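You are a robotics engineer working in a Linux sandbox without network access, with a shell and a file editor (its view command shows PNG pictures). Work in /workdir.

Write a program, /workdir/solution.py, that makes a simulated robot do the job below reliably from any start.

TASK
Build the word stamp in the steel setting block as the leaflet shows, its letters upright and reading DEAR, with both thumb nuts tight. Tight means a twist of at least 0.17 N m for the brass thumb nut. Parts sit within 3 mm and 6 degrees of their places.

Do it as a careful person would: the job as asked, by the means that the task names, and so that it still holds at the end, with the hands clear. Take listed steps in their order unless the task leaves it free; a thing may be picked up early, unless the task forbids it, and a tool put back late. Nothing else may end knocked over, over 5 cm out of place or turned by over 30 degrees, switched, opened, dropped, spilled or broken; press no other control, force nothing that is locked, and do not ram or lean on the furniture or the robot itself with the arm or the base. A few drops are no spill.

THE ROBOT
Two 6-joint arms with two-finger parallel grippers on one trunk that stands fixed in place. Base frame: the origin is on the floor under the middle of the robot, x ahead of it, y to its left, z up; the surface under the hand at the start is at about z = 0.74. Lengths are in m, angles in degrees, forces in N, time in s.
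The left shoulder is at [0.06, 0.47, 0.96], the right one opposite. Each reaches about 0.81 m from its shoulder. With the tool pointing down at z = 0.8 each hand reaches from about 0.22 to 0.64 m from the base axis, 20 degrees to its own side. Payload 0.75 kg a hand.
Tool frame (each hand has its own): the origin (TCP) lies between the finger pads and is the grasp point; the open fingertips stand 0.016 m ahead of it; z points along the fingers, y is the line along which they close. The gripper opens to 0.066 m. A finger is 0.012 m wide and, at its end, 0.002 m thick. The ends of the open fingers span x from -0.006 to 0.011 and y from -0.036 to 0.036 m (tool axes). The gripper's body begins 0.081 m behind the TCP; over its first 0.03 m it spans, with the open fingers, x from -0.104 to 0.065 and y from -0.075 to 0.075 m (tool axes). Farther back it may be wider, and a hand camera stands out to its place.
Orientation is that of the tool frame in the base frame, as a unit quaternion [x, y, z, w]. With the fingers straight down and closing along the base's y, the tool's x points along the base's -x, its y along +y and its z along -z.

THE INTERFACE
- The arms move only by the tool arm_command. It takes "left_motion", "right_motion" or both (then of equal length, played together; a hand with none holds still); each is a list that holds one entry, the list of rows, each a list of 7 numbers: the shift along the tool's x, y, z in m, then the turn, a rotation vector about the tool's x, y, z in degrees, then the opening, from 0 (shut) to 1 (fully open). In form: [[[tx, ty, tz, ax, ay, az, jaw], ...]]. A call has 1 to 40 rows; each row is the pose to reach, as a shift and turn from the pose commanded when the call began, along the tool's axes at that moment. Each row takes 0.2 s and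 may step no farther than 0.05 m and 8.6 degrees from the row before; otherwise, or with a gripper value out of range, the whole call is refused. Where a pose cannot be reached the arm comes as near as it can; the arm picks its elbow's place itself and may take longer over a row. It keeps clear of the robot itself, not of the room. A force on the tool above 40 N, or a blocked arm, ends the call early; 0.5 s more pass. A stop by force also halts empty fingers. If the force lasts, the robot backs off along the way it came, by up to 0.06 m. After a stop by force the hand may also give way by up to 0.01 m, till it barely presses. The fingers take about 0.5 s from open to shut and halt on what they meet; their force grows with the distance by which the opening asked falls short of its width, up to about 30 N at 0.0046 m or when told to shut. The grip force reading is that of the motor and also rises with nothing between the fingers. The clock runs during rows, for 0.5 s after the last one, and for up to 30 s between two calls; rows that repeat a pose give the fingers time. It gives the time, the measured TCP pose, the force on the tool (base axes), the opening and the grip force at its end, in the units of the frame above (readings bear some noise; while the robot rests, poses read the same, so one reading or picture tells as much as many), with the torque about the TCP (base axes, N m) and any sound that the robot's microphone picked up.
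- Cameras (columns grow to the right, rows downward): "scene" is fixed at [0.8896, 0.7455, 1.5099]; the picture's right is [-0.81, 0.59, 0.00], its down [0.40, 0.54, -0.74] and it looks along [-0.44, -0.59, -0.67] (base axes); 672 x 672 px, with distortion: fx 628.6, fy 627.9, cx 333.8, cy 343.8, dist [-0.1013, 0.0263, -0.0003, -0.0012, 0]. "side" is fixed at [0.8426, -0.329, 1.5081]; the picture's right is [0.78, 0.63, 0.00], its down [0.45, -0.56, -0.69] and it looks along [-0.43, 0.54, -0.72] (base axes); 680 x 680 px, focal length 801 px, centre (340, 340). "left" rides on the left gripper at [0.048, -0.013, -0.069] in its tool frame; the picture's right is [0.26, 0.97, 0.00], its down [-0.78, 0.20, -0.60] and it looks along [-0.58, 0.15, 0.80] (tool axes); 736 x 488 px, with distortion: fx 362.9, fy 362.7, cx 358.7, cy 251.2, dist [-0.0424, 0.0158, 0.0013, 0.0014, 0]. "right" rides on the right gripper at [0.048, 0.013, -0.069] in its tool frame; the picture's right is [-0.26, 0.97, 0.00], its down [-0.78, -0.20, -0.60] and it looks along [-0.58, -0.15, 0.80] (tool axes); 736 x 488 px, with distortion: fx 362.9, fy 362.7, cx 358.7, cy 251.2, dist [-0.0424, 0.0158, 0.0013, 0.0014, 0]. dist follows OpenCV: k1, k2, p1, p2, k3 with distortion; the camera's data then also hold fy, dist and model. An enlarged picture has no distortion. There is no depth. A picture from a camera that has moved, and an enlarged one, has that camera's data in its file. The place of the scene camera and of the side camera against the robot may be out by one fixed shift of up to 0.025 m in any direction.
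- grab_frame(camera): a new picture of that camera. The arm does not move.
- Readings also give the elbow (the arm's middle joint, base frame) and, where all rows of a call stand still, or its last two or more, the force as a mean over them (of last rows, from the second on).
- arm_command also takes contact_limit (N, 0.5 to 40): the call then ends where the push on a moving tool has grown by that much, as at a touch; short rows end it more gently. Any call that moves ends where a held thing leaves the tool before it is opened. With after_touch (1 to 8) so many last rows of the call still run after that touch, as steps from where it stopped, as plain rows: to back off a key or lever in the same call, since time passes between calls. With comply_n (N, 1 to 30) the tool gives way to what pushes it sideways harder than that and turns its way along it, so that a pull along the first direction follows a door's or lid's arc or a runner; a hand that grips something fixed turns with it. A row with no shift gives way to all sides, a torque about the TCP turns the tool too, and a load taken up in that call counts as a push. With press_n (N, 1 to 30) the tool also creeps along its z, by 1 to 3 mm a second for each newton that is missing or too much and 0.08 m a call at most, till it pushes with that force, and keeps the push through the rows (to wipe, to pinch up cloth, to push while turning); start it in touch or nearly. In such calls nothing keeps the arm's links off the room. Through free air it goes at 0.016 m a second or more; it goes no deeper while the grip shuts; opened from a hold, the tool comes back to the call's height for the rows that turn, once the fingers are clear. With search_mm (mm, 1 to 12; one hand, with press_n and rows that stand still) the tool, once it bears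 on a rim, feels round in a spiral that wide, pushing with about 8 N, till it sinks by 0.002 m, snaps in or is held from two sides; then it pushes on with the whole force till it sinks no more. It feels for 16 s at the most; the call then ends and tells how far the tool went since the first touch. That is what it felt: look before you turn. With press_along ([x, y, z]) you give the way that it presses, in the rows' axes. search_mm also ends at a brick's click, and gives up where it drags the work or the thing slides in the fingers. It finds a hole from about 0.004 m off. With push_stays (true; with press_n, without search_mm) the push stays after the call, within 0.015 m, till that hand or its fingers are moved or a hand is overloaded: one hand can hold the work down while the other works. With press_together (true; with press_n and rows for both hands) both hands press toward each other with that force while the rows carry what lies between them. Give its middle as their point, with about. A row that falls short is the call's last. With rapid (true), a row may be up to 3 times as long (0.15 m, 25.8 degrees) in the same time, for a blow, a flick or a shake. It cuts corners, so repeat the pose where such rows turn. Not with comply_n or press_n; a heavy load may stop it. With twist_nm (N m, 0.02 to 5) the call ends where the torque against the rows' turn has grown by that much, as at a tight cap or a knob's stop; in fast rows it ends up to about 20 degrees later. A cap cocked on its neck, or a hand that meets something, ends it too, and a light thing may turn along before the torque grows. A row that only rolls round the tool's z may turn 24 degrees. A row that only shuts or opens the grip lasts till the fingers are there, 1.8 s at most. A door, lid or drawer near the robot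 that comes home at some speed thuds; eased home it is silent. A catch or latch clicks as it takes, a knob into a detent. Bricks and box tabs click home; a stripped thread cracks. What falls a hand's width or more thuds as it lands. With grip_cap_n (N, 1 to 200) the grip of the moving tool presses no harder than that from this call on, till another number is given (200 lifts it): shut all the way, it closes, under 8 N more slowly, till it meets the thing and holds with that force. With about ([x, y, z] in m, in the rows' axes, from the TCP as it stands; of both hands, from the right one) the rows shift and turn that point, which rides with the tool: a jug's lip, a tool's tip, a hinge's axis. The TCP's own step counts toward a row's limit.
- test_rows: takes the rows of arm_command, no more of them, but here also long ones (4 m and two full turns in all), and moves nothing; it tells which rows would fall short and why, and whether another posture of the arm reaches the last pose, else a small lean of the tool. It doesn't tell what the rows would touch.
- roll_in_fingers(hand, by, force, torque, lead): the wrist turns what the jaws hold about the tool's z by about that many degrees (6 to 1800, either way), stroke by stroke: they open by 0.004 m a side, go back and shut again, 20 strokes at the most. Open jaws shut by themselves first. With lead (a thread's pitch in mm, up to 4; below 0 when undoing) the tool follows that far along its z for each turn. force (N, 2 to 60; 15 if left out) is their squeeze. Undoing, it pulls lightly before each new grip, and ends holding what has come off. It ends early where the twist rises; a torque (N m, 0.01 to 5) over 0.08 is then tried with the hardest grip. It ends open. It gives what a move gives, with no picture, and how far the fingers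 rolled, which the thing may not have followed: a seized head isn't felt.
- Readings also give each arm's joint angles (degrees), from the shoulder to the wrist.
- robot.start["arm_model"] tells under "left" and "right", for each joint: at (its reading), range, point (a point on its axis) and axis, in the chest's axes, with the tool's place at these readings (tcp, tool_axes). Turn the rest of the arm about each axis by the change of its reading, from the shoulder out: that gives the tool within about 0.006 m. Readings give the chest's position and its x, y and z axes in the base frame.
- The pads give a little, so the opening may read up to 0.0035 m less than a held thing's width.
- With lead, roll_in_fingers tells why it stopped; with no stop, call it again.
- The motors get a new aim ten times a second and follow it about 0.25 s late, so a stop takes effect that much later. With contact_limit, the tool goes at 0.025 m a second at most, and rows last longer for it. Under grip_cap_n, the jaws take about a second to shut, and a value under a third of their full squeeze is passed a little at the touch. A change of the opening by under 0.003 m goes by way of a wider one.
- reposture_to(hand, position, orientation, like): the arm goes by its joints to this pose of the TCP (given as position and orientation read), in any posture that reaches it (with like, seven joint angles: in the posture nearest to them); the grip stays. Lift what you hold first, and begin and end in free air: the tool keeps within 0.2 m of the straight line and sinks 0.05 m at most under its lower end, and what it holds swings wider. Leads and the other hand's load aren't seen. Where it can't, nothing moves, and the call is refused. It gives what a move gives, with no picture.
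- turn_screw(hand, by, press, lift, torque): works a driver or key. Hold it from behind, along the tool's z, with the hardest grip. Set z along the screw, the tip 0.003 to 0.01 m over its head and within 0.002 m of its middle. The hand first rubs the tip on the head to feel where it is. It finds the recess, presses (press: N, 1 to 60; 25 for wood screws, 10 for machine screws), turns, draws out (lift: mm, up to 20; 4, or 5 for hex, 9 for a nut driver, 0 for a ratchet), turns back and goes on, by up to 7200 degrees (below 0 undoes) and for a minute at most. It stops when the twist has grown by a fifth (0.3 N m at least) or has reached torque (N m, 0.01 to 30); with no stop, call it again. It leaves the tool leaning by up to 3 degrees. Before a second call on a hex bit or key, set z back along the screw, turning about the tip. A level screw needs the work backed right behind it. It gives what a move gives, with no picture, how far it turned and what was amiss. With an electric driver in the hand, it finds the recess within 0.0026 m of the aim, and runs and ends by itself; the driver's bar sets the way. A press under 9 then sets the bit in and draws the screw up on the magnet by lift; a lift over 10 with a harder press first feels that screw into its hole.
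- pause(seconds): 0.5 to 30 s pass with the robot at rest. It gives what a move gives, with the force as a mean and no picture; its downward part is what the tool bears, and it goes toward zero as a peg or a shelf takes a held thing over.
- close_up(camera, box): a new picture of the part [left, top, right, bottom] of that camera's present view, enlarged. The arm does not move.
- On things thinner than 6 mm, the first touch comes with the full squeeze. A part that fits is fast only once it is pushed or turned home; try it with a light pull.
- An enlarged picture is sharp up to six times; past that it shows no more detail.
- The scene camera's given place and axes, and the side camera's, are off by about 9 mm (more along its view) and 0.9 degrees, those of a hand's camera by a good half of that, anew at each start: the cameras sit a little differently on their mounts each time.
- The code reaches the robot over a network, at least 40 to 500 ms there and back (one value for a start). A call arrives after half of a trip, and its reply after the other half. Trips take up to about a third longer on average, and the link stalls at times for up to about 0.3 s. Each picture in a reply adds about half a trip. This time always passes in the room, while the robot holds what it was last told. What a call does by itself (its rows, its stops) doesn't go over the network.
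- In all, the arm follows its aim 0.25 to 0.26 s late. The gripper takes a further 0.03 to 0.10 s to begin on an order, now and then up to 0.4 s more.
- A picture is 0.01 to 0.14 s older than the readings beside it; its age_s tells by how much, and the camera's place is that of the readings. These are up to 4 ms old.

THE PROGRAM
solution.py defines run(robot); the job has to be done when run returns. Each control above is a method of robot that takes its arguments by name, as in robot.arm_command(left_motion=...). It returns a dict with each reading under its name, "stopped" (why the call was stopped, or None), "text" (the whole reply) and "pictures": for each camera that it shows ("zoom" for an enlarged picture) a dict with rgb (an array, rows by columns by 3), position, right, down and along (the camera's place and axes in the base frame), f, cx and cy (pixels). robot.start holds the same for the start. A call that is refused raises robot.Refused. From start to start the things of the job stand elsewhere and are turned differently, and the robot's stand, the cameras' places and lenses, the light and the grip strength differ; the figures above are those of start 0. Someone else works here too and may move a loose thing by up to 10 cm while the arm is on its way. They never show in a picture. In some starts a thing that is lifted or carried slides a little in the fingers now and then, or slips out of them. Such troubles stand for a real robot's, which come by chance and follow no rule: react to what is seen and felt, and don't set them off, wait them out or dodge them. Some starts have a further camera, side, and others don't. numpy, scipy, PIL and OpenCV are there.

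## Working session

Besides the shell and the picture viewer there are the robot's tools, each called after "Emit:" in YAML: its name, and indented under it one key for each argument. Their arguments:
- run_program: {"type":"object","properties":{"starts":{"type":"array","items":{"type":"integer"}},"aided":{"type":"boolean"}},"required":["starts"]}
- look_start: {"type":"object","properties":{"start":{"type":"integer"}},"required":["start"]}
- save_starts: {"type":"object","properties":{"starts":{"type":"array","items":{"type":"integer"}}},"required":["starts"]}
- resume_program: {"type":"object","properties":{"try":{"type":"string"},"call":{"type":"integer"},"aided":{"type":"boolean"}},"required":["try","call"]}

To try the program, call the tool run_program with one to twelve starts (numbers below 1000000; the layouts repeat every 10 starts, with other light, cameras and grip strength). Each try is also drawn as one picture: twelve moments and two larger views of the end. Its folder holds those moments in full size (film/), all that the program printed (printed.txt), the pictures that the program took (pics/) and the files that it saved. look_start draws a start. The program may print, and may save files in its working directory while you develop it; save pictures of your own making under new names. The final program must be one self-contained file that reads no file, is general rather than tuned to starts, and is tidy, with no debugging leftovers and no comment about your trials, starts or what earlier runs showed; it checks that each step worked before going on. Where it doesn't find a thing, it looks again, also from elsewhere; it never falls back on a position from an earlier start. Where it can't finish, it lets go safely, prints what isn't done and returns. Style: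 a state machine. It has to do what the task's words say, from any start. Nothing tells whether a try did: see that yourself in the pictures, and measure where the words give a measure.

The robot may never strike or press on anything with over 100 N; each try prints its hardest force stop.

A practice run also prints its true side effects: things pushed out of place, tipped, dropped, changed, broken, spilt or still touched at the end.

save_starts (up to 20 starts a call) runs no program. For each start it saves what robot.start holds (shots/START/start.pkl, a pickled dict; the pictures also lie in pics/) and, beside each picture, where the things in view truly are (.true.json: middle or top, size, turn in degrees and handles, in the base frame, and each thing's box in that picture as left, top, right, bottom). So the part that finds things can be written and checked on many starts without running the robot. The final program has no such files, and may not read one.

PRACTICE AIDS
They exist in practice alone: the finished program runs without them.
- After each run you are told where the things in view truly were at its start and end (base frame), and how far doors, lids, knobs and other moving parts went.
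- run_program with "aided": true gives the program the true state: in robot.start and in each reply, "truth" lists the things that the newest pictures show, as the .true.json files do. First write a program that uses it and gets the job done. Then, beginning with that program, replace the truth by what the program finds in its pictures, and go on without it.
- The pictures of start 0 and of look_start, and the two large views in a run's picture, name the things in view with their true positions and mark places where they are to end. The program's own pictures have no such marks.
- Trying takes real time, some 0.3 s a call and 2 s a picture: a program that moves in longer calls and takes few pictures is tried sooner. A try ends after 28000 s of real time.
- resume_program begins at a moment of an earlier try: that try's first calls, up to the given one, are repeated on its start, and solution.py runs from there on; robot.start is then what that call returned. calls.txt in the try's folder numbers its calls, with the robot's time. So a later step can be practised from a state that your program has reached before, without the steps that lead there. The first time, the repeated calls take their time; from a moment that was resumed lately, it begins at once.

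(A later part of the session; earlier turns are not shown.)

Emit:
run_program:
  starts: [208,202,203,204,205,206,207,209,210,211]

```text
start 208: the program ran to its end; ended at 660 s after 250 calls; force stops 0; side effects: none; picture: runs/053_start208/film.png
truly, at the start (base frame, m): steel setting block middle [0.426, 0.14, 0.748], turned -123.0 degrees; letter frame middle [0.292, -0.003, 0.765], turned -77.0 degrees; letter block middle [0.395, 0.329, 0.756], turned 22.0 degrees; letter block middle [0.502, 0.303, 0.756], turned -89.0 degrees; letter block middle [0.32, 0.335, 0.756], turned -1.0 degrees; letter block middle [0.418, 0.258, 0.756], turned 48.0 degrees; red stamp handle middle [0.299, 0.215, 0.768], turned -84.0 degrees; brass thumb nut middle [0.412, 0.015, 0.747], turned -77.0 degrees; brass thumb nut middle [0.517, -0.003, 0.747], turned 36.0 degrees; white end cap middle [0.315, -0.115, 0.75], turned 90.0 degrees; teal cipher disc middle [0.39, -0.105, 0.746], turned 12.0 degrees; steel knurled nut middle [0.312, -0.19, 0.747], turned 90.0 degrees; yellow cipher disc middle [0.47, -0.105, 0.746], turned 137.0 degrees; stamp leaflet middle [0.367, 0.595, 0.873], turned -91.0 degrees; red cipher disc middle [0.39, -0.185, 0.746], turned -176.0 degrees; used-up tape core middle [0.545, 0.32, 0.749], turned 90.0 degrees
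truly, at the end (base frame, m): steel setting block middle [0.426, 0.14, 0.748], turned -123.0 degrees; letter frame middle [0.292, -0.003, 0.765], turned -77.0 degrees; letter block middle [0.395, 0.329, 0.756], turned 22.0 degrees; letter block middle [0.502, 0.303, 0.756], turned -89.0 degrees; letter block middle [0.32, 0.335, 0.756], turned -1.0 degrees; letter block middle [0.418, 0.258, 0.756], turned 48.0 degrees; red stamp handle middle [0.299, 0.215, 0.768], turned -84.0 degrees; brass thumb nut middle [0.352, 0.015, 0.747], turned -43.0 degrees; brass thumb nut middle [0.341, 0.048, 0.747], turned 164.0 degrees; maple bridge middle [0.33, -0.305, 0.745], turned -87.0 degrees; brass post middle [0.472, -0.441, 0.799], turned 90.0 degrees; steel knurled nut middle [0.312, -0.19, 0.747], turned 90.0 degrees; green iron foot middle [0.435, -0.305, 0.81], turned -90.0 degrees; white cipher disc middle [0.39, -0.455, 0.746], turned -129.0 degrees; brass post middle [0.472, -0.489, 0.799], turned 90.0 degrees; stamp leaflet middle [0.367, 0.595, 0.873], turned -91.0 degrees
truly, parts that move: ink pad lid turns from 0 (shut) to 178 (open) degrees: 178 at the start, 178 to 178 on the way, 178 at the end
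TOPPLE first nut 42 first nut right hold [  5.29  -9.17  17.76 -60.    36.  ] -> table [360.   -50.22  11.2   26.07 -97.3  120.15]
  -> posture 1 [365.88 -57.82 739.19  -0.    -0.01 171.32]
TOPPLE first nut 11 first nut right hold [  0.    -7.86  22.41 -90.    20.  ] -> table [ 269.17 -100.      4.33  -46.72   46.72  -80.93]
  -> posture 2 [278.98 -99.15 739.18   0.    -0.01   0.04]
START with posture 2
  grasp posture 2 hold cost 0.4 at call 95
  grasp posture 1 hold cost 1.0 at call 125
  grasp posture 0 hold cost 0.0 at call 151
RIGHTED first nut tries 3 v155
TOPPLE second nut 24 second nut left hold [ -9.17   5.29  17.76 150.    36.  ] -> table [ 488.47  -44.89   11.2    98.1   -56.64 -139.89]
  -> posture 1 [479.41 -46.4  738.78  -0.01  -0.01  53.43]
TOPPLE second nut 0 None
START with posture 1
  grasp posture 1 hold cost 0.6 at call 194
  grasp posture 0 hold cost 0.0 at call 244
RIGHTED second nut tries 2 v248

start 202: the program ran to its end; ended at 598 s after 234 calls; force stops 0; side effects: none; picture: runs/053_start202/film.png
truly, at the start (base frame, m): steel setting block middle [0.478, 0.066, 0.748], turned -94.0 degrees; letter frame middle [0.398, 0.099, 0.765], turned -82.0 degrees; letter block middle [0.457, -0.046, 0.756], turned -80.0 degrees; letter block middle [0.48, 0.241, 0.756], turned 50.0 degrees; letter block middle [0.394, 0.221, 0.756], turned 143.0 degrees; letter block middle [0.457, 0.192, 0.756], turned 176.0 degrees; red stamp handle middle [0.315, 0.123, 0.768], turned -101.0 degrees; brass thumb nut middle [0.394, -0.058, 0.747], turned -11.0 degrees; brass thumb nut middle [0.388, -0.124, 0.747], turned -10.0 degrees; stamp leaflet middle [0.366, 0.493, 0.873], turned -88.0 degrees; white end cap middle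 [0.315, -0.215, 0.75], turned 90.0 degrees; teal cipher disc middle [0.39, -0.205, 0.746], turned 12.0 degrees; used-up tape core middle [0.545, 0.22, 0.749], turned 90.0 degrees; yellow cipher disc middle [0.47, -0.205, 0.746], turned 137.0 degrees; ink pad lid middle [0.571, 0.31, 0.743], turned to 178.0 degrees (shut 0.0, open 178.0); steel knurled nut middle [0.312, -0.29, 0.747], turned 90.0 degrees
truly, at the end (base frame, m): steel setting block middle [0.478, 0.066, 0.748], turned -94.0 degrees; letter frame middle [0.401, 0.098, 0.765], turned -79.0 degrees; letter block middle [0.457, -0.046, 0.756], turned -80.0 degrees; letter block middle [0.48, 0.241, 0.756], turned 50.0 degrees; letter block middle [0.394, 0.221, 0.756], turned 143.0 degrees; letter block middle [0.457, 0.192, 0.756], turned 176.0 degrees; red stamp handle middle [0.315, 0.123, 0.768], turned -101.0 degrees; brass thumb nut middle [0.319, -0.006, 0.747], turned -46.0 degrees; brass thumb nut middle [0.367, 0.004, 0.747], turned -40.0 degrees; stamp leaflet middle [0.366, 0.493, 0.873], turned -88.0 degrees; steel knurled nut middle [0.312, -0.29, 0.747], turned 90.0 degrees; maple bridge middle [0.33, -0.405, 0.745], turned -87.0 degrees; white end cap middle [0.315, -0.215, 0.75], turned 90.0 degrees; red cipher disc middle [0.39, -0.285, 0.746], turned -176.0 degrees; green iron foot middle [0.435, -0.405, 0.81], turned -90.0 degrees; teal cipher disc middle [0.39, -0.205, 0.746], turned 12.0 degrees
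truly, parts that move: ink pad lid turns from 0 (shut) to 178 (open) degrees: 178 at the start, 178 to 178 on the way, 178 at the end
TOPPLE first nut 49 first nut right hold [  5.29  -9.17  17.76 -60.    36.  ] -> table [ 275.11  -71.53   11.2   -56.64   98.1  -139.89]
  -> posture 1 [ 281.57  -77.34  739.17    0.     -0.02 -153.34]
TOPPLE first nut 5 None
START with posture 1
  grasp posture 1 hold cost 1.0 at call 64
  grasp posture 0 hold cost 0.0 at call 89
RIGHTED first nut tries 2 v093
TOPPLE second nut 53 second nut left hold [  0.     4.97  22.15 -90.    40.  ] -> table [395.11  -8.47  11.2   26.07  97.3  120.15]
  -> posture 1 [401.26  -2.42 739.11   0.01  -0.   -26.32]
TOPPLE second nut 6 second nut right hold [-0.   -2.54 24.89 90.   30.  ] -> table [ 314.59  -90.62    4.33  -20.46   76.37 -132.27]
  -> posture 2 [320.68 -99.62 739.16   0.    -0.01   0.02]
START with posture 2
  belief falsified
PICK the second nut is not where it was
  grasp posture 2 hold cost 0.4 at call 174
  grasp posture 1 hold cost 1.0 at call 203
  grasp posture 0 hold cost 0.0 at call 229
RIGHTED second nut tries 4 v233

start 203: the program ran to its end; ended at 559 s after 244 calls; force stops 0; side effects: none; picture: runs/053_start203/film.png
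truly, at the start (base frame, m): steel setting block middle [0.485, 0.052, 0.748], turned -107.0 degrees; letter frame middle [0.391, 0.09, 0.765], turned -86.0 degrees; letter block middle [0.406, -0.097, 0.756], turned 71.0 degrees; letter block middle [0.438, 0.228, 0.756], turned -71.0 degrees; letter block middle [0.301, 0.188, 0.756], turned -160.0 degrees; letter block middle [0.491, 0.183, 0.756], turned 106.0 degrees; red stamp handle middle [0.309, 0.091, 0.768], turned 79.0 degrees; brass thumb nut middle [0.356, -0.07, 0.747], turned 106.0 degrees; brass thumb nut middle [0.351, -0.132, 0.747], turned 167.0 degrees; used-up tape core middle [0.545, 0.22, 0.749], turned 90.0 degrees; white end cap middle [0.315, -0.215, 0.75], turned 90.0 degrees; teal cipher disc middle [0.39, -0.205, 0.746], turned 12.0 degrees; stamp leaflet middle [0.387, 0.502, 0.873], turned -90.0 degrees; yellow cipher disc middle [0.47, -0.205, 0.746], turned 137.0 degrees; steel knurled nut middle [0.312, -0.29, 0.747], turned 90.0 degrees; ink pad lid middle [0.571, 0.31, 0.743], turned to 178.0 degrees (shut 0.0, open 178.0)
truly, at the end (base frame, m): steel setting block middle [0.485, 0.052, 0.748], turned -107.0 degrees; letter frame middle [0.392, 0.089, 0.765], turned -84.0 degrees; letter block middle [0.407, -0.098, 0.756], turned 70.0 degrees; letter block middle [0.438, 0.228, 0.756], turned -71.0 degrees; letter block middle [0.301, 0.188, 0.756], turned -160.0 degrees; letter block middle [0.491, 0.183, 0.756], turned 106.0 degrees; red stamp handle middle [0.309, 0.091, 0.768], turned 79.0 degrees; brass thumb nut middle [0.322, -0.013, 0.747], turned 164.0 degrees; brass thumb nut middle [0.374, 0.0, 0.747], turned 46.0 degrees; stamp leaflet middle [0.387, 0.502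, 0.873], turned -90.0 degrees; steel knurled nut middle [0.312, -0.29, 0.747], turned 90.0 degrees; maple bridge middle [0.33, -0.405, 0.745], turned -87.0 degrees; white end cap middle [0.315, -0.215, 0.75], turned 90.0 degrees; red cipher disc middle [0.39, -0.285, 0.746], turned -176.0 degrees; green iron foot middle [0.435, -0.405, 0.81], turned -90.0 degrees; teal cipher disc middle [0.39, -0.205, 0.746], turned 12.0 degrees
truly, parts that move: ink pad lid turns from 0 (shut) to 178 (open) degrees: 178 at the start, 178 to 178 on the way, 178 at the end
TOPPLE first nut 42 first nut right hold [-4.3  -2.49 22.15 30.   40.  ] -> table [408.47 -35.11  11.2  -98.1  -56.64 139.89]
  -> posture 1 [404.73 -37.39 739.33  -0.01  -0.02 124.18]
TOPPLE first nut 1 None
START with posture 1
  grasp posture 1 hold cost 1.0 at call 56
  grasp posture 0 hold cost 0.0 at call 84
RIGHTED first nut tries 2 v088
TOPPLE second nut 67 second nut right hold [  0.   -10.58  17.76 -90.    36.  ] -> table [ 368.47 -115.11   11.2   -45.85  -79.42   98.07]
  -> posture 1 [ 361.34 -117.54  739.24   -0.     -0.    124.56]
TOPPLE second nut 6 second nut right hold [-0.   -2.54 24.89 90.   30.  ] -> table [369.38 -34.59   4.33 -35.69 -61.82 107.07]
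  -> posture 2 [361.6  -38.1  739.34   0.    -0.01   0.01]
START with posture 2
  belief falsified
  FLIPPED to 2
  FLIPPED to 0
PICK the second nut is not where it was
  grasp posture 2 hold cost 0.4 at call 185
  grasp posture 1 hold cost 1.0 at call 214
  grasp posture 0 hold cost 0.0 at call 239
RIGHTED second nut tries 6 v243

start 204: the program ran to its end; ended at 579 s after 226 calls; force stops 0; side effects: none; picture: runs/053_start204/film.png
truly, at the start (base frame, m): steel setting block middle [0.497, 0.081, 0.748], turned -88.0 degrees; letter frame middle [0.393, 0.024, 0.765], turned -94.0 degrees; letter block middle [0.516, -0.072, 0.756], turned 40.0 degrees; letter block middle [0.369, 0.183, 0.756], turned 25.0 degrees; letter block middle [0.291, 0.137, 0.756], turned -59.0 degrees; letter block middle [0.374, 0.137, 0.756], turned 114.0 degrees; red stamp handle middle [0.312, 0.034, 0.768], turned 63.0 degrees; brass thumb nut middle [0.327, -0.171, 0.747], turned 82.0 degrees; brass thumb nut middle [0.459, -0.1, 0.747], turned 84.0 degrees; white end cap middle [0.315, -0.215, 0.75], turned 90.0 degrees; teal cipher disc middle [0.39, -0.205, 0.746], turned 12.0 degrees; yellow cipher disc middle [0.47, -0.205, 0.746], turned 137.0 degrees; steel knurled nut middle [0.312, -0.29, 0.747], turned 90.0 degrees; red cipher disc middle [0.39, -0.285, 0.746], turned -176.0 degrees; pencil middle [0.621, -0.039, 0.827], turned 91.0 degrees; colored pencil middle [0.621, -0.031, 0.826], turned 90.0 degrees
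truly, at the end (base frame, m): steel setting block middle [0.497, 0.081, 0.748], turned -88.0 degrees; letter frame middle [0.393, 0.024, 0.765], turned -94.0 degrees; letter block middle [0.516, -0.072, 0.756], turned 40.0 degrees; letter block middle [0.369, 0.183, 0.756], turned 25.0 degrees; letter block middle [0.291, 0.137, 0.756], turned -59.0 degrees; letter block middle [0.374, 0.137, 0.756], turned 114.0 degrees; red stamp handle middle [0.312, 0.034, 0.768], turned 63.0 degrees; brass thumb nut middle [0.359, -0.077, 0.747], turned 106.0 degrees; brass thumb nut middle [0.339, -0.031, 0.747], turned 166.0 degrees; steel knurled nut middle [0.312, -0.29, 0.747], turned 90.0 degrees; stamp leaflet middle [0.377, 0.504, 0.873], turned -91.0 degrees; maple bridge middle [0.33, -0.405, 0.745], turned -87.0 degrees; white end cap middle [0.315, -0.215, 0.75], turned 90.0 degrees; red cipher disc middle [0.39, -0.285, 0.746], turned -176.0 degrees; green iron foot middle [0.435, -0.405, 0.81], turned -90.0 degrees; teal cipher disc middle [0.39, -0.205, 0.746], turned 12.0 degrees
TOPPLE first nut 27 first nut right hold [  5.29  -9.17  17.76 -60.    36.  ] -> table [ 344.89 -128.47   11.2   -67.55  -39.      0.  ]
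  -> posture 1 [ 334.36 -121.22  739.71   -0.     -0.     29.48]
TOPPLE first nut 7 first nut right hold [  0.    -9.46  20.89 -90.    30.  ] -> table [450.83 -40.     4.33 -46.72 -46.72  80.93]
  -> posture 2 [441.98 -38.49 739.56   0.    -0.01   0.01]
START with posture 2
  grasp posture 2 hold cost 0.4 at call 92
  grasp posture 1 hold cost 1.0 at call 115
  grasp posture 0 hold cost 0.0 at call 137
RIGHTED first nut tries 3 v141
TOPPLE second nut 42 second nut left hold [ 5.29  9.17 17.76 60.   36.  ] -> table [448.47  -4.89  11.2   22.09 -82.46 -74.54]
  -> posture 1 [442.17  -3.47 739.    -0.01  -0.01  55.27]
TOPPLE second nut 0 None
START with posture 1
  grasp posture 1 hold cost 1.0 at call 182
  grasp posture 0 hold cost 0.0 at call 221
RIGHTED second nut tries 2 v225

start 205: the program ran to its end; ended at 806 s after 318 calls; force stops 0; side effects: none; picture: runs/053_start205/film.png
truly, at the start (base frame, m): steel setting block middle [0.463, 0.152, 0.748], turned -91.0 degrees; letter frame middle [0.363, 0.138, 0.765], turned -86.0 degrees; letter block middle [0.407, -0.083, 0.756], turned 69.0 degrees; letter block middle [0.296, 0.093, 0.756], turned 25.0 degrees; letter block middle [0.427, 0.283, 0.756], turned 115.0 degrees; letter block middle [0.39, 0.24, 0.756], turned 1.0 degrees; red stamp handle middle [0.302, -0.036, 0.768], turned -97.0 degrees; brass thumb nut middle [0.461, 0.028, 0.747], turned -142.0 degrees; brass thumb nut middle [0.367, -0.006, 0.747], turned -155.0 degrees; white end cap middle [0.315, -0.165, 0.75], turned 90.0 degrees; teal cipher disc middle [0.39, -0.155, 0.746], turned 12.0 degrees; yellow cipher disc middle [0.47, -0.155, 0.746], turned 137.0 degrees; steel knurled nut middle [0.312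, -0.24, 0.747], turned 90.0 degrees; red cipher disc middle [0.39, -0.235, 0.746], turned -176.0 degrees; purple cipher disc middle [0.47, -0.235, 0.746], turned -82.0 degrees; pencil middle [0.621, 0.01, 0.827], turned 91.0 degrees
truly, at the end (base frame, m): steel setting block middle [0.463, 0.152, 0.748], turned -91.0 degrees; letter frame middle [0.365, 0.138, 0.765], turned -84.0 degrees; letter block middle [0.407, -0.083, 0.756], turned 69.0 degrees; letter block middle [0.296, 0.094, 0.756], turned 22.0 degrees; letter block middle [0.427, 0.283, 0.756], turned 115.0 degrees; letter block middle [0.39, 0.24, 0.756], turned 1.0 degrees; red stamp handle middle [0.301, -0.036, 0.768], turned -97.0 degrees; brass thumb nut middle [0.35, -0.03, 0.747], turned -136.0 degrees; brass thumb nut middle [0.388, -0.027, 0.747], turned 71.0 degrees; maple bridge middle [0.33, -0.355, 0.745], turned -87.0 degrees; steel knurled nut middle [0.312, -0.24, 0.747], turned 90.0 degrees; stamp leaflet middle [0.381, 0.551, 0.873], turned -92.0 degrees; green iron foot middle [0.435, -0.355, 0.81], turned -90.0 degrees; red cipher disc middle [0.39, -0.235, 0.746], turned -176.0 degrees; brass post middle [0.472, -0.491, 0.799], turned 90.0 degrees; white end cap middle [0.315, -0.165, 0.75], turned 90.0 degrees
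TOPPLE first nut 24 first nut left hold [ 5.29  9.17 17.76 60.   36.  ] -> table [ 320.     50.22   11.2   -26.07  -97.3  -120.15]
  -> posture 1 [318.13  58.22 739.06   0.    -0.     0.59]
TOPPLE first nut 7 first nut right hold [  0.    -9.46  20.89 -90.    30.  ] -> table [465.41 -10.62   4.33 -20.46 -76.37 132.27]
  -> posture 2 [459.65 -18.58 739.02  -0.    -0.    -0.  ]
START with posture 2
  grasp posture 2 hold cost 0.4 at call 79
PICK the first nut is not where it was
  grasp posture 1 hold cost 1.0 at call 120
PICK the first nut is not where it was
  grasp posture 0 hold cost 0.0 at call 164
RIGHTED first nut tries 5 v168
TOPPLE second nut 34 second nut left hold [-4.97  0.   22.15 -0.   40.  ] -> table [340.   -29.78  11.2  -60.36  60.36  74.54]
  -> posture 1 [345.72 -23.81 739.51   0.     0.     4.79]
TOPPLE second nut 7 second nut right hold [  0.    -9.46  20.89 -90.    30.  ] -> table [305.41 149.38   4.33 -20.46 -76.37 132.27]
  -> posture 2 [300.7  141.39 739.51   0.    -0.01  -0.  ]
START with posture 2
  belief falsified
PICK the second nut is not where it was
  grasp posture 2 hold cost 1.5 at call 256
  grasp posture 1 hold cost 1.0 at call 288
  grasp posture 0 hold cost 0.0 at call 312
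RIGHTED second nut tries 4 v316

start 206: the program ran to its end; ended at 770 s after 271 calls; force stops 0; side effects: none; picture: runs/053_start206/film.png
truly, at the start (base frame, m): steel setting block middle [0.474, 0.08, 0.748], turned -65.0 degrees; letter frame middle [0.367, 0.163, 0.765], turned -89.0 degrees; letter block middle [0.318, -0.09, 0.756], turned 80.0 degrees; letter block middle [0.312, 0.153, 0.756], turned -144.0 degrees; letter block middle [0.311, 0.249, 0.756], turned -99.0 degrees; letter block middle [0.501, 0.249, 0.756], turned -115.0 degrees; red stamp handle middle [0.292, 0.038, 0.768], turned -107.0 degrees; brass thumb nut middle [0.368, -0.029, 0.747], turned 172.0 degrees; brass thumb nut middle [0.318, -0.164, 0.747], turned -78.0 degrees; teal cipher disc middle [0.39, -0.205, 0.746], turned 12.0 degrees; white end cap middle [0.315, -0.215, 0.75], turned 90.0 degrees; yellow cipher disc middle [0.47, -0.205, 0.746], turned 137.0 degrees; red cipher disc middle [0.39, -0.285, 0.746], turned -176.0 degrees; steel knurled nut middle [0.312, -0.29, 0.747], turned 90.0 degrees; purple cipher disc middle [0.47, -0.285, 0.746], turned -82.0 degrees; pencil middle [0.621, -0.04, 0.827], turned 91.0 degrees
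truly, at the end (base frame, m): steel setting block middle [0.474, 0.08, 0.748], turned -65.0 degrees; letter frame middle [0.367, 0.163, 0.765], turned -89.0 degrees; letter block middle [0.318, -0.09, 0.756], turned 80.0 degrees; letter block middle [0.312, 0.153, 0.756], turned -144.0 degrees; letter block middle [0.311, 0.249, 0.756], turned -99.0 degrees; letter block middle [0.501, 0.249, 0.756], turned -115.0 degrees; red stamp handle middle [0.292, 0.038, 0.768], turned -107.0 degrees; brass thumb nut middle [0.372, -0.096, 0.747], turned 104.0 degrees; brass thumb nut middle [0.341, -0.013, 0.747], turned 44.0 degrees; stamp leaflet middle [0.387, 0.502, 0.873], turned -90.0 degrees; steel knurled nut middle [0.312, -0.29, 0.747], turned 90.0 degrees; maple bridge middle [0.33, -0.405, 0.745], turned -87.0 degrees; white end cap middle [0.315, -0.215, 0.75], turned 90.0 degrees; red cipher disc middle [0.39, -0.285, 0.746], turned -176.0 degrees; green iron foot middle [0.435, -0.405, 0.81], turned -90.0 degrees; teal cipher disc middle [0.39, -0.205, 0.746], turned 12.0 degrees
TOPPLE first nut 43 first nut left hold [  0.     4.97  22.15 -90.    40.  ] -> table [428.47  35.11  11.2   45.85 -79.42 -98.07]
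  -> posture 1 [421.04  36.89 739.68  -0.    -0.    58.1 ]
TOPPLE first nut 0 None
START with posture 1
  grasp posture 1 hold cost 1.0 at call 62
PICK the first nut is not where it was
  grasp posture 0 hold cost 0.0 at call 104
RIGHTED first nut tries 3 v108
TOPPLE second nut 71 second nut right hold [  -5.29   -9.17   17.76 -120.     36.  ] -> table [375.11  48.47  11.2    0.    91.7  -98.07]
  -> posture 1 [ 381.81   42.26  739.5    -0.      0.02 -154.37]
TOPPLE second nut 6 second nut left hold [  0.    -9.46  20.89 -90.    30.  ] -> table [430.83  40.     4.33 -46.72 -46.72  80.93]
  -> posture 2 [426.32  41.11 739.49  -0.    -0.01  -0.01]
START with posture 2
  belief falsified
PICK the second nut is not where it was
  grasp posture 2 hold cost 0.4 at call 198
  grasp posture 1 hold cost 1.0 at call 230
  grasp posture 0 hold cost 0.0 at call 265
RIGHTED second nut tries 5 v269

start 207: the program ran to its end; ended at 549 s after 203 calls; force stops 0; side effects: none; picture: runs/053_start207/film.png
truly, at the start (base frame, m): steel setting block middle [0.484, 0.0, 0.748], turned 73.0 degrees; letter frame middle [0.376, -0.012, 0.765], turned -85.0 degrees; letter block middle [0.367, -0.132, 0.756], turned 178.0 degrees; letter block middle [0.457, 0.168, 0.756], turned -2.0 degrees; letter block middle [0.357, 0.22, 0.756], turned 70.0 degrees; letter block middle [0.32, 0.022, 0.756], turned -90.0 degrees; red stamp handle middle [0.298, 0.153, 0.768], turned 98.0 degrees; brass thumb nut middle [0.374, 0.097, 0.747], turned -16.0 degrees; brass thumb nut middle [0.293, -0.093, 0.747], turned 112.0 degrees; used-up tape core middle [0.545, 0.22, 0.749], turned 90.0 degrees; stamp leaflet middle [0.378, 0.492, 0.873], turned -93.0 degrees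; white end cap middle [0.315, -0.215, 0.75], turned 90.0 degrees; ink pad lid middle [0.571, 0.31, 0.743], turned to 178.0 degrees (shut 0.0, open 178.0); teal cipher disc middle [0.39, -0.205, 0.746], turned 12.0 degrees; tape spool middle [0.617, 0.062, 0.784], turned 160.0 degrees; tape roll middle [0.621, 0.06, 0.783], turned 160.0 degrees
truly, at the end (base frame, m): steel setting block middle [0.484, 0.0, 0.748], turned 73.0 degrees; letter frame middle [0.376, -0.012, 0.765], turned -85.0 degrees; letter block middle [0.367, -0.132, 0.756], turned 178.0 degrees; letter block middle [0.457, 0.168, 0.756], turned -2.0 degrees; letter block middle [0.357, 0.22, 0.756], turned 70.0 degrees; letter block middle [0.332, 0.024, 0.756], turned -61.0 degrees; red stamp handle middle [0.298, 0.153, 0.768], turned 98.0 degrees; brass thumb nut middle [0.383, 0.174, 0.747], turned -39.0 degrees; brass thumb nut middle [0.324, -0.015, 0.747], turned -75.0 degrees; stamp leaflet middle [0.378, 0.492, 0.873], turned -93.0 degrees; steel knurled nut middle [0.312, -0.29, 0.747], turned 90.0 degrees; maple bridge middle [0.33, -0.405, 0.745], turned -87.0 degrees; white end cap middle [0.315, -0.215, 0.75], turned 90.0 degrees; red cipher disc middle [0.39, -0.285, 0.746], turned -176.0 degrees; green iron foot middle [0.435, -0.405, 0.81], turned -90.0 degrees; teal cipher disc middle [0.39, -0.205, 0.746], turned 12.0 degrees
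truly, parts that move: ink pad lid turns from 0 (shut) to 178 (open) degrees: 178 at the start, 178 to 178 on the way, 178 at the end
TOPPLE first nut 13 first nut right hold [-0.   -4.97 22.15 90.   40.  ] -> table [ 469.78 -120.     11.2   -60.36  -60.36   74.54]
TOPPLE first nut 18 first nut left hold [  2.49  -4.3   22.15 120.    40.  ] -> table [420.    50.22  11.2  -76.09 -20.39 -25.18]
FAILED 0 the left arm was stopped: it fell short
TOPPLE second nut 31 second nut right hold [-0.   -4.97 22.15 90.   40.  ] -> table [ 315.11  -11.53   11.2   -26.07   97.3  -120.15]
  -> posture 1 [ 321.52  -18.51  739.32   -0.      0.   -152.93]
TOPPLE second nut 6 second nut right hold [  0.    -7.86  22.41 -90.    20.  ] -> table [ 270.62 -114.59    4.33  -35.69   61.82 -107.07]
  -> posture 2 [ 279.25 -120.88  739.29    0.     -0.     -0.  ]
START with posture 2
  belief falsified
  FLIPPED to 2
  FLIPPED to 0
PICK the second nut is not where it was
  FLIPPED to 0
PICK the second nut is not where it was
  grasp posture 2 hold cost 0.4 at call 140
  grasp posture 1 hold cost 1.0 at call 171
  grasp posture 0 hold cost 0.0 at call 198
RIGHTED second nut tries 8 v202

start 209: the program ran to its end; ended at 738 s after 287 calls; force stops 0; side effects: none; picture: runs/053_start209/film.png
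truly, at the start (base frame, m): steel setting block middle [0.455, 0.17, 0.748], turned -90.0 degrees; letter frame middle [0.369, 0.102, 0.765], turned -89.0 degrees; letter block middle [0.516, 0.213, 0.756], turned -138.0 degrees; letter block middle [0.376, 0.332, 0.756], turned 151.0 degrees; letter block middle [0.418, 0.019, 0.756], turned -170.0 degrees; letter block middle [0.492, 0.293, 0.756], turned 28.0 degrees; red stamp handle middle [0.307, 0.214, 0.768], turned -98.0 degrees; brass thumb nut middle [0.383, -0.03, 0.747], turned 19.0 degrees; brass thumb nut middle [0.489, 0.012, 0.747], turned -103.0 degrees; white end cap middle [0.315, -0.115, 0.75], turned 90.0 degrees; teal cipher disc middle [0.39, -0.105, 0.746], turned 12.0 degrees; steel knurled nut middle [0.312, -0.19, 0.747], turned 90.0 degrees; red cipher disc middle [0.39, -0.185, 0.746], turned -176.0 degrees; yellow cipher disc middle [0.47, -0.105, 0.746], turned 137.0 degrees; purple cipher disc middle [0.47, -0.185, 0.746], turned -82.0 degrees; used-up tape core middle [0.545, 0.32, 0.749], turned 90.0 degrees
truly, at the end (base frame, m): steel setting block middle [0.455, 0.17, 0.748], turned -90.0 degrees; letter frame middle [0.372, 0.103, 0.765], turned -87.0 degrees; letter block middle [0.516, 0.213, 0.756], turned -138.0 degrees; letter block middle [0.376, 0.332, 0.756], turned 151.0 degrees; letter block middle [0.418, 0.019, 0.756], turned -170.0 degrees; letter block middle [0.492, 0.293, 0.756], turned 28.0 degrees; red stamp handle middle [0.307, 0.214, 0.768], turned -98.0 degrees; brass thumb nut middle [0.334, -0.004, 0.747], turned 163.0 degrees; brass thumb nut middle [0.341, -0.036, 0.747], turned 43.0 degrees; maple bridge middle [0.33, -0.305, 0.745], turned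 -87.0 degrees; brass post middle [0.472, -0.441, 0.799], turned 90.0 degrees; green iron foot middle [0.435, -0.305, 0.81], turned -90.0 degrees; steel knurled nut middle [0.312, -0.19, 0.747], turned 90.0 degrees; white cipher disc middle [0.39, -0.455, 0.746], turned -129.0 degrees; brass post middle [0.472, -0.489, 0.799], turned 90.0 degrees; stamp leaflet middle [0.367, 0.587, 0.873], turned -94.0 degrees
TOPPLE first nut 45 first nut right hold [ -9.17   5.29  17.76 150.    36.  ] -> table [400.   -30.22  11.2   70.3   40.59 -50.12]
  -> posture 1 [401.04 -36.62 738.79   0.     0.02 177.1 ]
TOPPLE first nut 7 first nut left hold [-0.   -2.54 24.89 90.   30.  ] -> table [ 294.59   89.38    4.33  -20.46   76.37 -132.27]
  -> posture 2 [300.13  76.17 739.07  -0.    -0.01  -0.  ]
START with posture 2
  grasp posture 2 hold cost 0.4 at call 85
  grasp posture 1 hold cost 1.0 at call 114
  grasp posture 0 hold cost 0.0 at call 140
RIGHTED first nut tries 3 v144
TOPPLE second nut 32 second nut right hold [  0.   -10.58  17.76 -90.    36.  ] -> table [ 435.11  -11.53   11.2   -26.07   97.3  -120.15]
  -> posture 1 [ 432.98  -21.69  739.06    0.01   -0.01 -151.94]
TOPPLE second nut 4 second nut left hold [  0.    -9.46  20.89 -90.    30.  ] -> table [294.59  90.63   4.33 -58.57  15.69 -27.18]
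  -> posture 2 [304.73 100.6  739.07   0.    -0.    -0.  ]
START with posture 2
  belief falsified
PICK the second nut is not where it was
  grasp posture 2 hold cost 0.4 at call 231
  grasp posture 1 hold cost 1.0 at call 258
  grasp posture 0 hold cost 0.0 at call 282
RIGHTED second nut tries 4 v286

start 210: the program ran to its end; ended at 464 s after 179 calls; force stops 0; side effects: none; picture: runs/053_start210/film.png
truly, at the start (base frame, m): steel setting block middle [0.481, 0.105, 0.748], turned -102.0 degrees; letter frame middle [0.368, 0.099, 0.765], turned 87.0 degrees; letter block middle [0.478, 0.227, 0.756], turned -171.0 degrees; letter block middle [0.331, -0.166, 0.756], turned -86.0 degrees; letter block middle [0.314, 0.216, 0.756], turned 6.0 degrees; letter block middle [0.297, -0.02, 0.756], turned -150.0 degrees; red stamp handle middle [0.493, -0.062, 0.768], turned 17.0 degrees; brass thumb nut middle [0.442, -0.136, 0.747], turned -88.0 degrees; brass thumb nut middle [0.289, 0.085, 0.747], turned -176.0 degrees; stamp leaflet middle [0.39, 0.479, 0.873], turned -90.0 degrees; white end cap middle [0.315, -0.215, 0.75], turned 90.0 degrees; used-up tape core middle [0.545, 0.22, 0.749], turned 90.0 degrees; teal cipher disc middle [0.39, -0.205, 0.746], turned 12.0 degrees; ink pad lid middle [0.571, 0.31, 0.743], turned to 178.0 degrees (shut 0.0, open 178.0); steel knurled nut middle [0.312, -0.29, 0.747], turned 90.0 degrees; yellow cipher disc middle [0.47, -0.205, 0.746], turned 137.0 degrees
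truly, at the end (base frame, m): steel setting block middle [0.481, 0.105, 0.748], turned -102.0 degrees; letter frame middle [0.368, 0.099, 0.765], turned 87.0 degrees; letter block middle [0.478, 0.227, 0.756], turned -171.0 degrees; letter block middle [0.331, -0.166, 0.756], turned -86.0 degrees; letter block middle [0.314, 0.216, 0.756], turned 6.0 degrees; letter block middle [0.297, -0.02, 0.756], turned -150.0 degrees; red stamp handle middle [0.493, -0.062, 0.768], turned 17.0 degrees; brass thumb nut middle [0.347, 0.0, 0.747], turned 136.0 degrees; brass thumb nut middle [0.284, 0.082, 0.747], turned -173.0 degrees; stamp leaflet middle [0.39, 0.479, 0.873], turned -90.0 degrees; steel knurled nut middle [0.312, -0.29, 0.747], turned 90.0 degrees; maple bridge middle [0.33, -0.405, 0.745], turned -87.0 degrees; white end cap middle [0.315, -0.215, 0.75], turned 90.0 degrees; red cipher disc middle [0.39, -0.285, 0.746], turned -176.0 degrees; green iron foot middle [0.435, -0.405, 0.81], turned -90.0 degrees; teal cipher disc middle [0.39, -0.205, 0.746], turned 12.0 degrees
truly, parts that move: ink pad lid turns from 0 (shut) to 178 (open) degrees: 178 at the start, 178 to 178 on the way, 178 at the end
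TOPPLE first nut 17 first nut right hold [  0.   -10.58  17.76 -90.    36.  ] -> table [ 375.11  -31.53   11.2   -26.07   97.3  -120.15]
FAILED 0 the right arm was stopped: stopped in row 10 (right hand): the held thing left the tool; the commanded pose is now the measured one
TOPPLE second nut 37 second nut right hold [  2.49  -4.3   22.15 120.    40.  ] -> table [ 331.53  -35.11   11.2   -71.23   71.23 -120.15]
  -> posture 1 [347.63 -29.64 739.47  -0.    -0.    61.64]
TOPPLE second nut 6 second nut right hold [-0.   -4.65 24.26 90.   40.  ] -> table [329.17 -40.     4.33 -46.72  46.72 -80.93]
TOPPLE second nut 12 second nut right hold [-0.   -2.54 24.89 90.   30.  ] -> table [ 374.59    9.38    4.33  -20.46   76.37 -132.27]
  -> posture 2 [382.68   2.62 739.48   0.    -0.     0.01]
START with posture 2
  belief falsified
PICK the second nut is not where it was
  grasp posture 2 hold cost 0.4 at call 120
  grasp posture 1 hold cost 1.0 at call 145
  grasp posture 0 hold cost 0.0 at call 173
RIGHTED second nut tries 5 v177

start 211: the program ran to its end; ended at 803 s after 312 calls; force stops 0; side effects: none; picture: runs/053_start211/film.png
truly, at the start (base frame, m): steel setting block middle [0.456, 0.107, 0.748], turned -94.0 degrees; letter frame middle [0.28, -0.066, 0.765], turned -71.0 degrees; letter block middle [0.45, -0.036, 0.756], turned 113.0 degrees; letter block middle [0.439, 0.238, 0.756], turned -27.0 degrees; letter block middle [0.49, 0.248, 0.756], turned -174.0 degrees; letter block middle [0.44, 0.286, 0.756], turned -19.0 degrees; red stamp handle middle [0.308, 0.11, 0.768], turned -100.0 degrees; brass thumb nut middle [0.319, 0.267, 0.747], turned -33.0 degrees; brass thumb nut middle [0.372, 0.214, 0.747], turned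 -50.0 degrees; teal cipher disc middle [0.39, -0.155, 0.746], turned 12.0 degrees; white end cap middle [0.315, -0.165, 0.75], turned 90.0 degrees; used-up tape core middle [0.545, 0.27, 0.749], turned 90.0 degrees; yellow cipher disc middle [0.47, -0.155, 0.746], turned 137.0 degrees; stamp leaflet middle [0.378, 0.535, 0.873], turned -88.0 degrees; pencil middle [0.621, 0.011, 0.827], turned 91.0 degrees; colored pencil middle [0.621, 0.027, 0.827], turned 89.0 degrees
truly, at the end (base frame, m): steel setting block middle [0.456, 0.107, 0.748], turned -94.0 degrees; letter frame middle [0.28, -0.066, 0.765], turned -71.0 degrees; letter block middle [0.457, -0.043, 0.756], turned 117.0 degrees; letter block middle [0.439, 0.238, 0.756], turned -27.0 degrees; letter block middle [0.49, 0.248, 0.756], turned -174.0 degrees; letter block middle [0.44, 0.286, 0.756], turned -19.0 degrees; red stamp handle middle [0.308, 0.11, 0.768], turned -100.0 degrees; brass thumb nut middle [0.363, -0.015, 0.747], turned 165.0 degrees; brass thumb nut middle [0.321, -0.009, 0.747], turned 45.0 degrees; maple bridge middle [0.33, -0.355, 0.745], turned -87.0 degrees; steel knurled nut middle [0.312, -0.24, 0.747], turned 90.0 degrees; stamp leaflet middle [0.378, 0.535, 0.873], turned -88.0 degrees; green iron foot middle [0.435, -0.355, 0.81], turned -90.0 degrees; red cipher disc middle [0.39, -0.235, 0.746], turned -176.0 degrees; brass post middle [0.472, -0.491, 0.799], turned 90.0 degrees; white end cap middle [0.315, -0.165, 0.75], turned 90.0 degrees
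truly, parts that move: ink pad lid turns from 0 (shut) to 178 (open) degrees: 178 at the start, 178 to 178 on the way, 178 at the end
TOPPLE first nut 27 first nut left hold [  -9.17   -5.29   17.76 -150.     36.  ] -> table [349.78 -40.    11.2  -97.3  -26.07 120.15]
  -> posture 1 [338.93 -40.48 740.1   -0.    -0.    89.28]
TOPPLE first nut 6 first nut right hold [  0.    -9.46  20.89 -90.    30.  ] -> table [360.    10.83   4.33  -0.   -90.   155.89]
  -> posture 2 [360.26   2.13 740.24   0.    -0.01   0.01]
START with posture 2
  grasp posture 2 hold cost 0.4 at call 82
  grasp posture 1 hold cost 1.0 at call 132
  grasp posture 0 hold cost 0.0 at call 163
RIGHTED first nut tries 4 v167
TOPPLE second nut 24 second nut left hold [  -5.29   -9.17   17.76 -120.     36.  ] -> table [348.47 -64.89  11.2  -82.46 -22.09  74.54]
  -> posture 1 [338.05 -60.36 739.99  -0.01  -0.    58.37]
TOPPLE second nut 7 second nut right hold [  0.    -9.46  20.89 -90.    30.  ] -> table [489.38   5.41   4.33 -35.69 -61.82 107.07]
  -> posture 2 [480.68   2.57 739.98  -0.    -0.    -0.  ]
START with posture 2
  belief falsified
  FLIPPED to 2
  grasp posture 2 hold cost 0.4 at call 245
  grasp posture 1 hold cost 1.0 at call 276
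  grasp posture 0 hold cost 0.0 at call 306
RIGHTED second nut tries 4 v310
```

```bash
cd /workdir && ls && wc -l src/*.py
```

```text
exp
pics
runs
shots
solution.py
solution_046.py
solution_052.py
src
src_033
src_040
src_041
src_042
src_043
src_044
src_045
src_046
src_048
src_051
start0
tools
view
   199 src/a_geom.py
   242 src/b_vision.py
    52 src/c_kin.py
   295 src/d_parts.py
   143 src/e_belief.py
   224 src/f_eyes.py
   178 src/g_arm.py
   239 src/h_plan.py
   434 src/i_skills.py
   346 src/j_job.py
  2352 total
```

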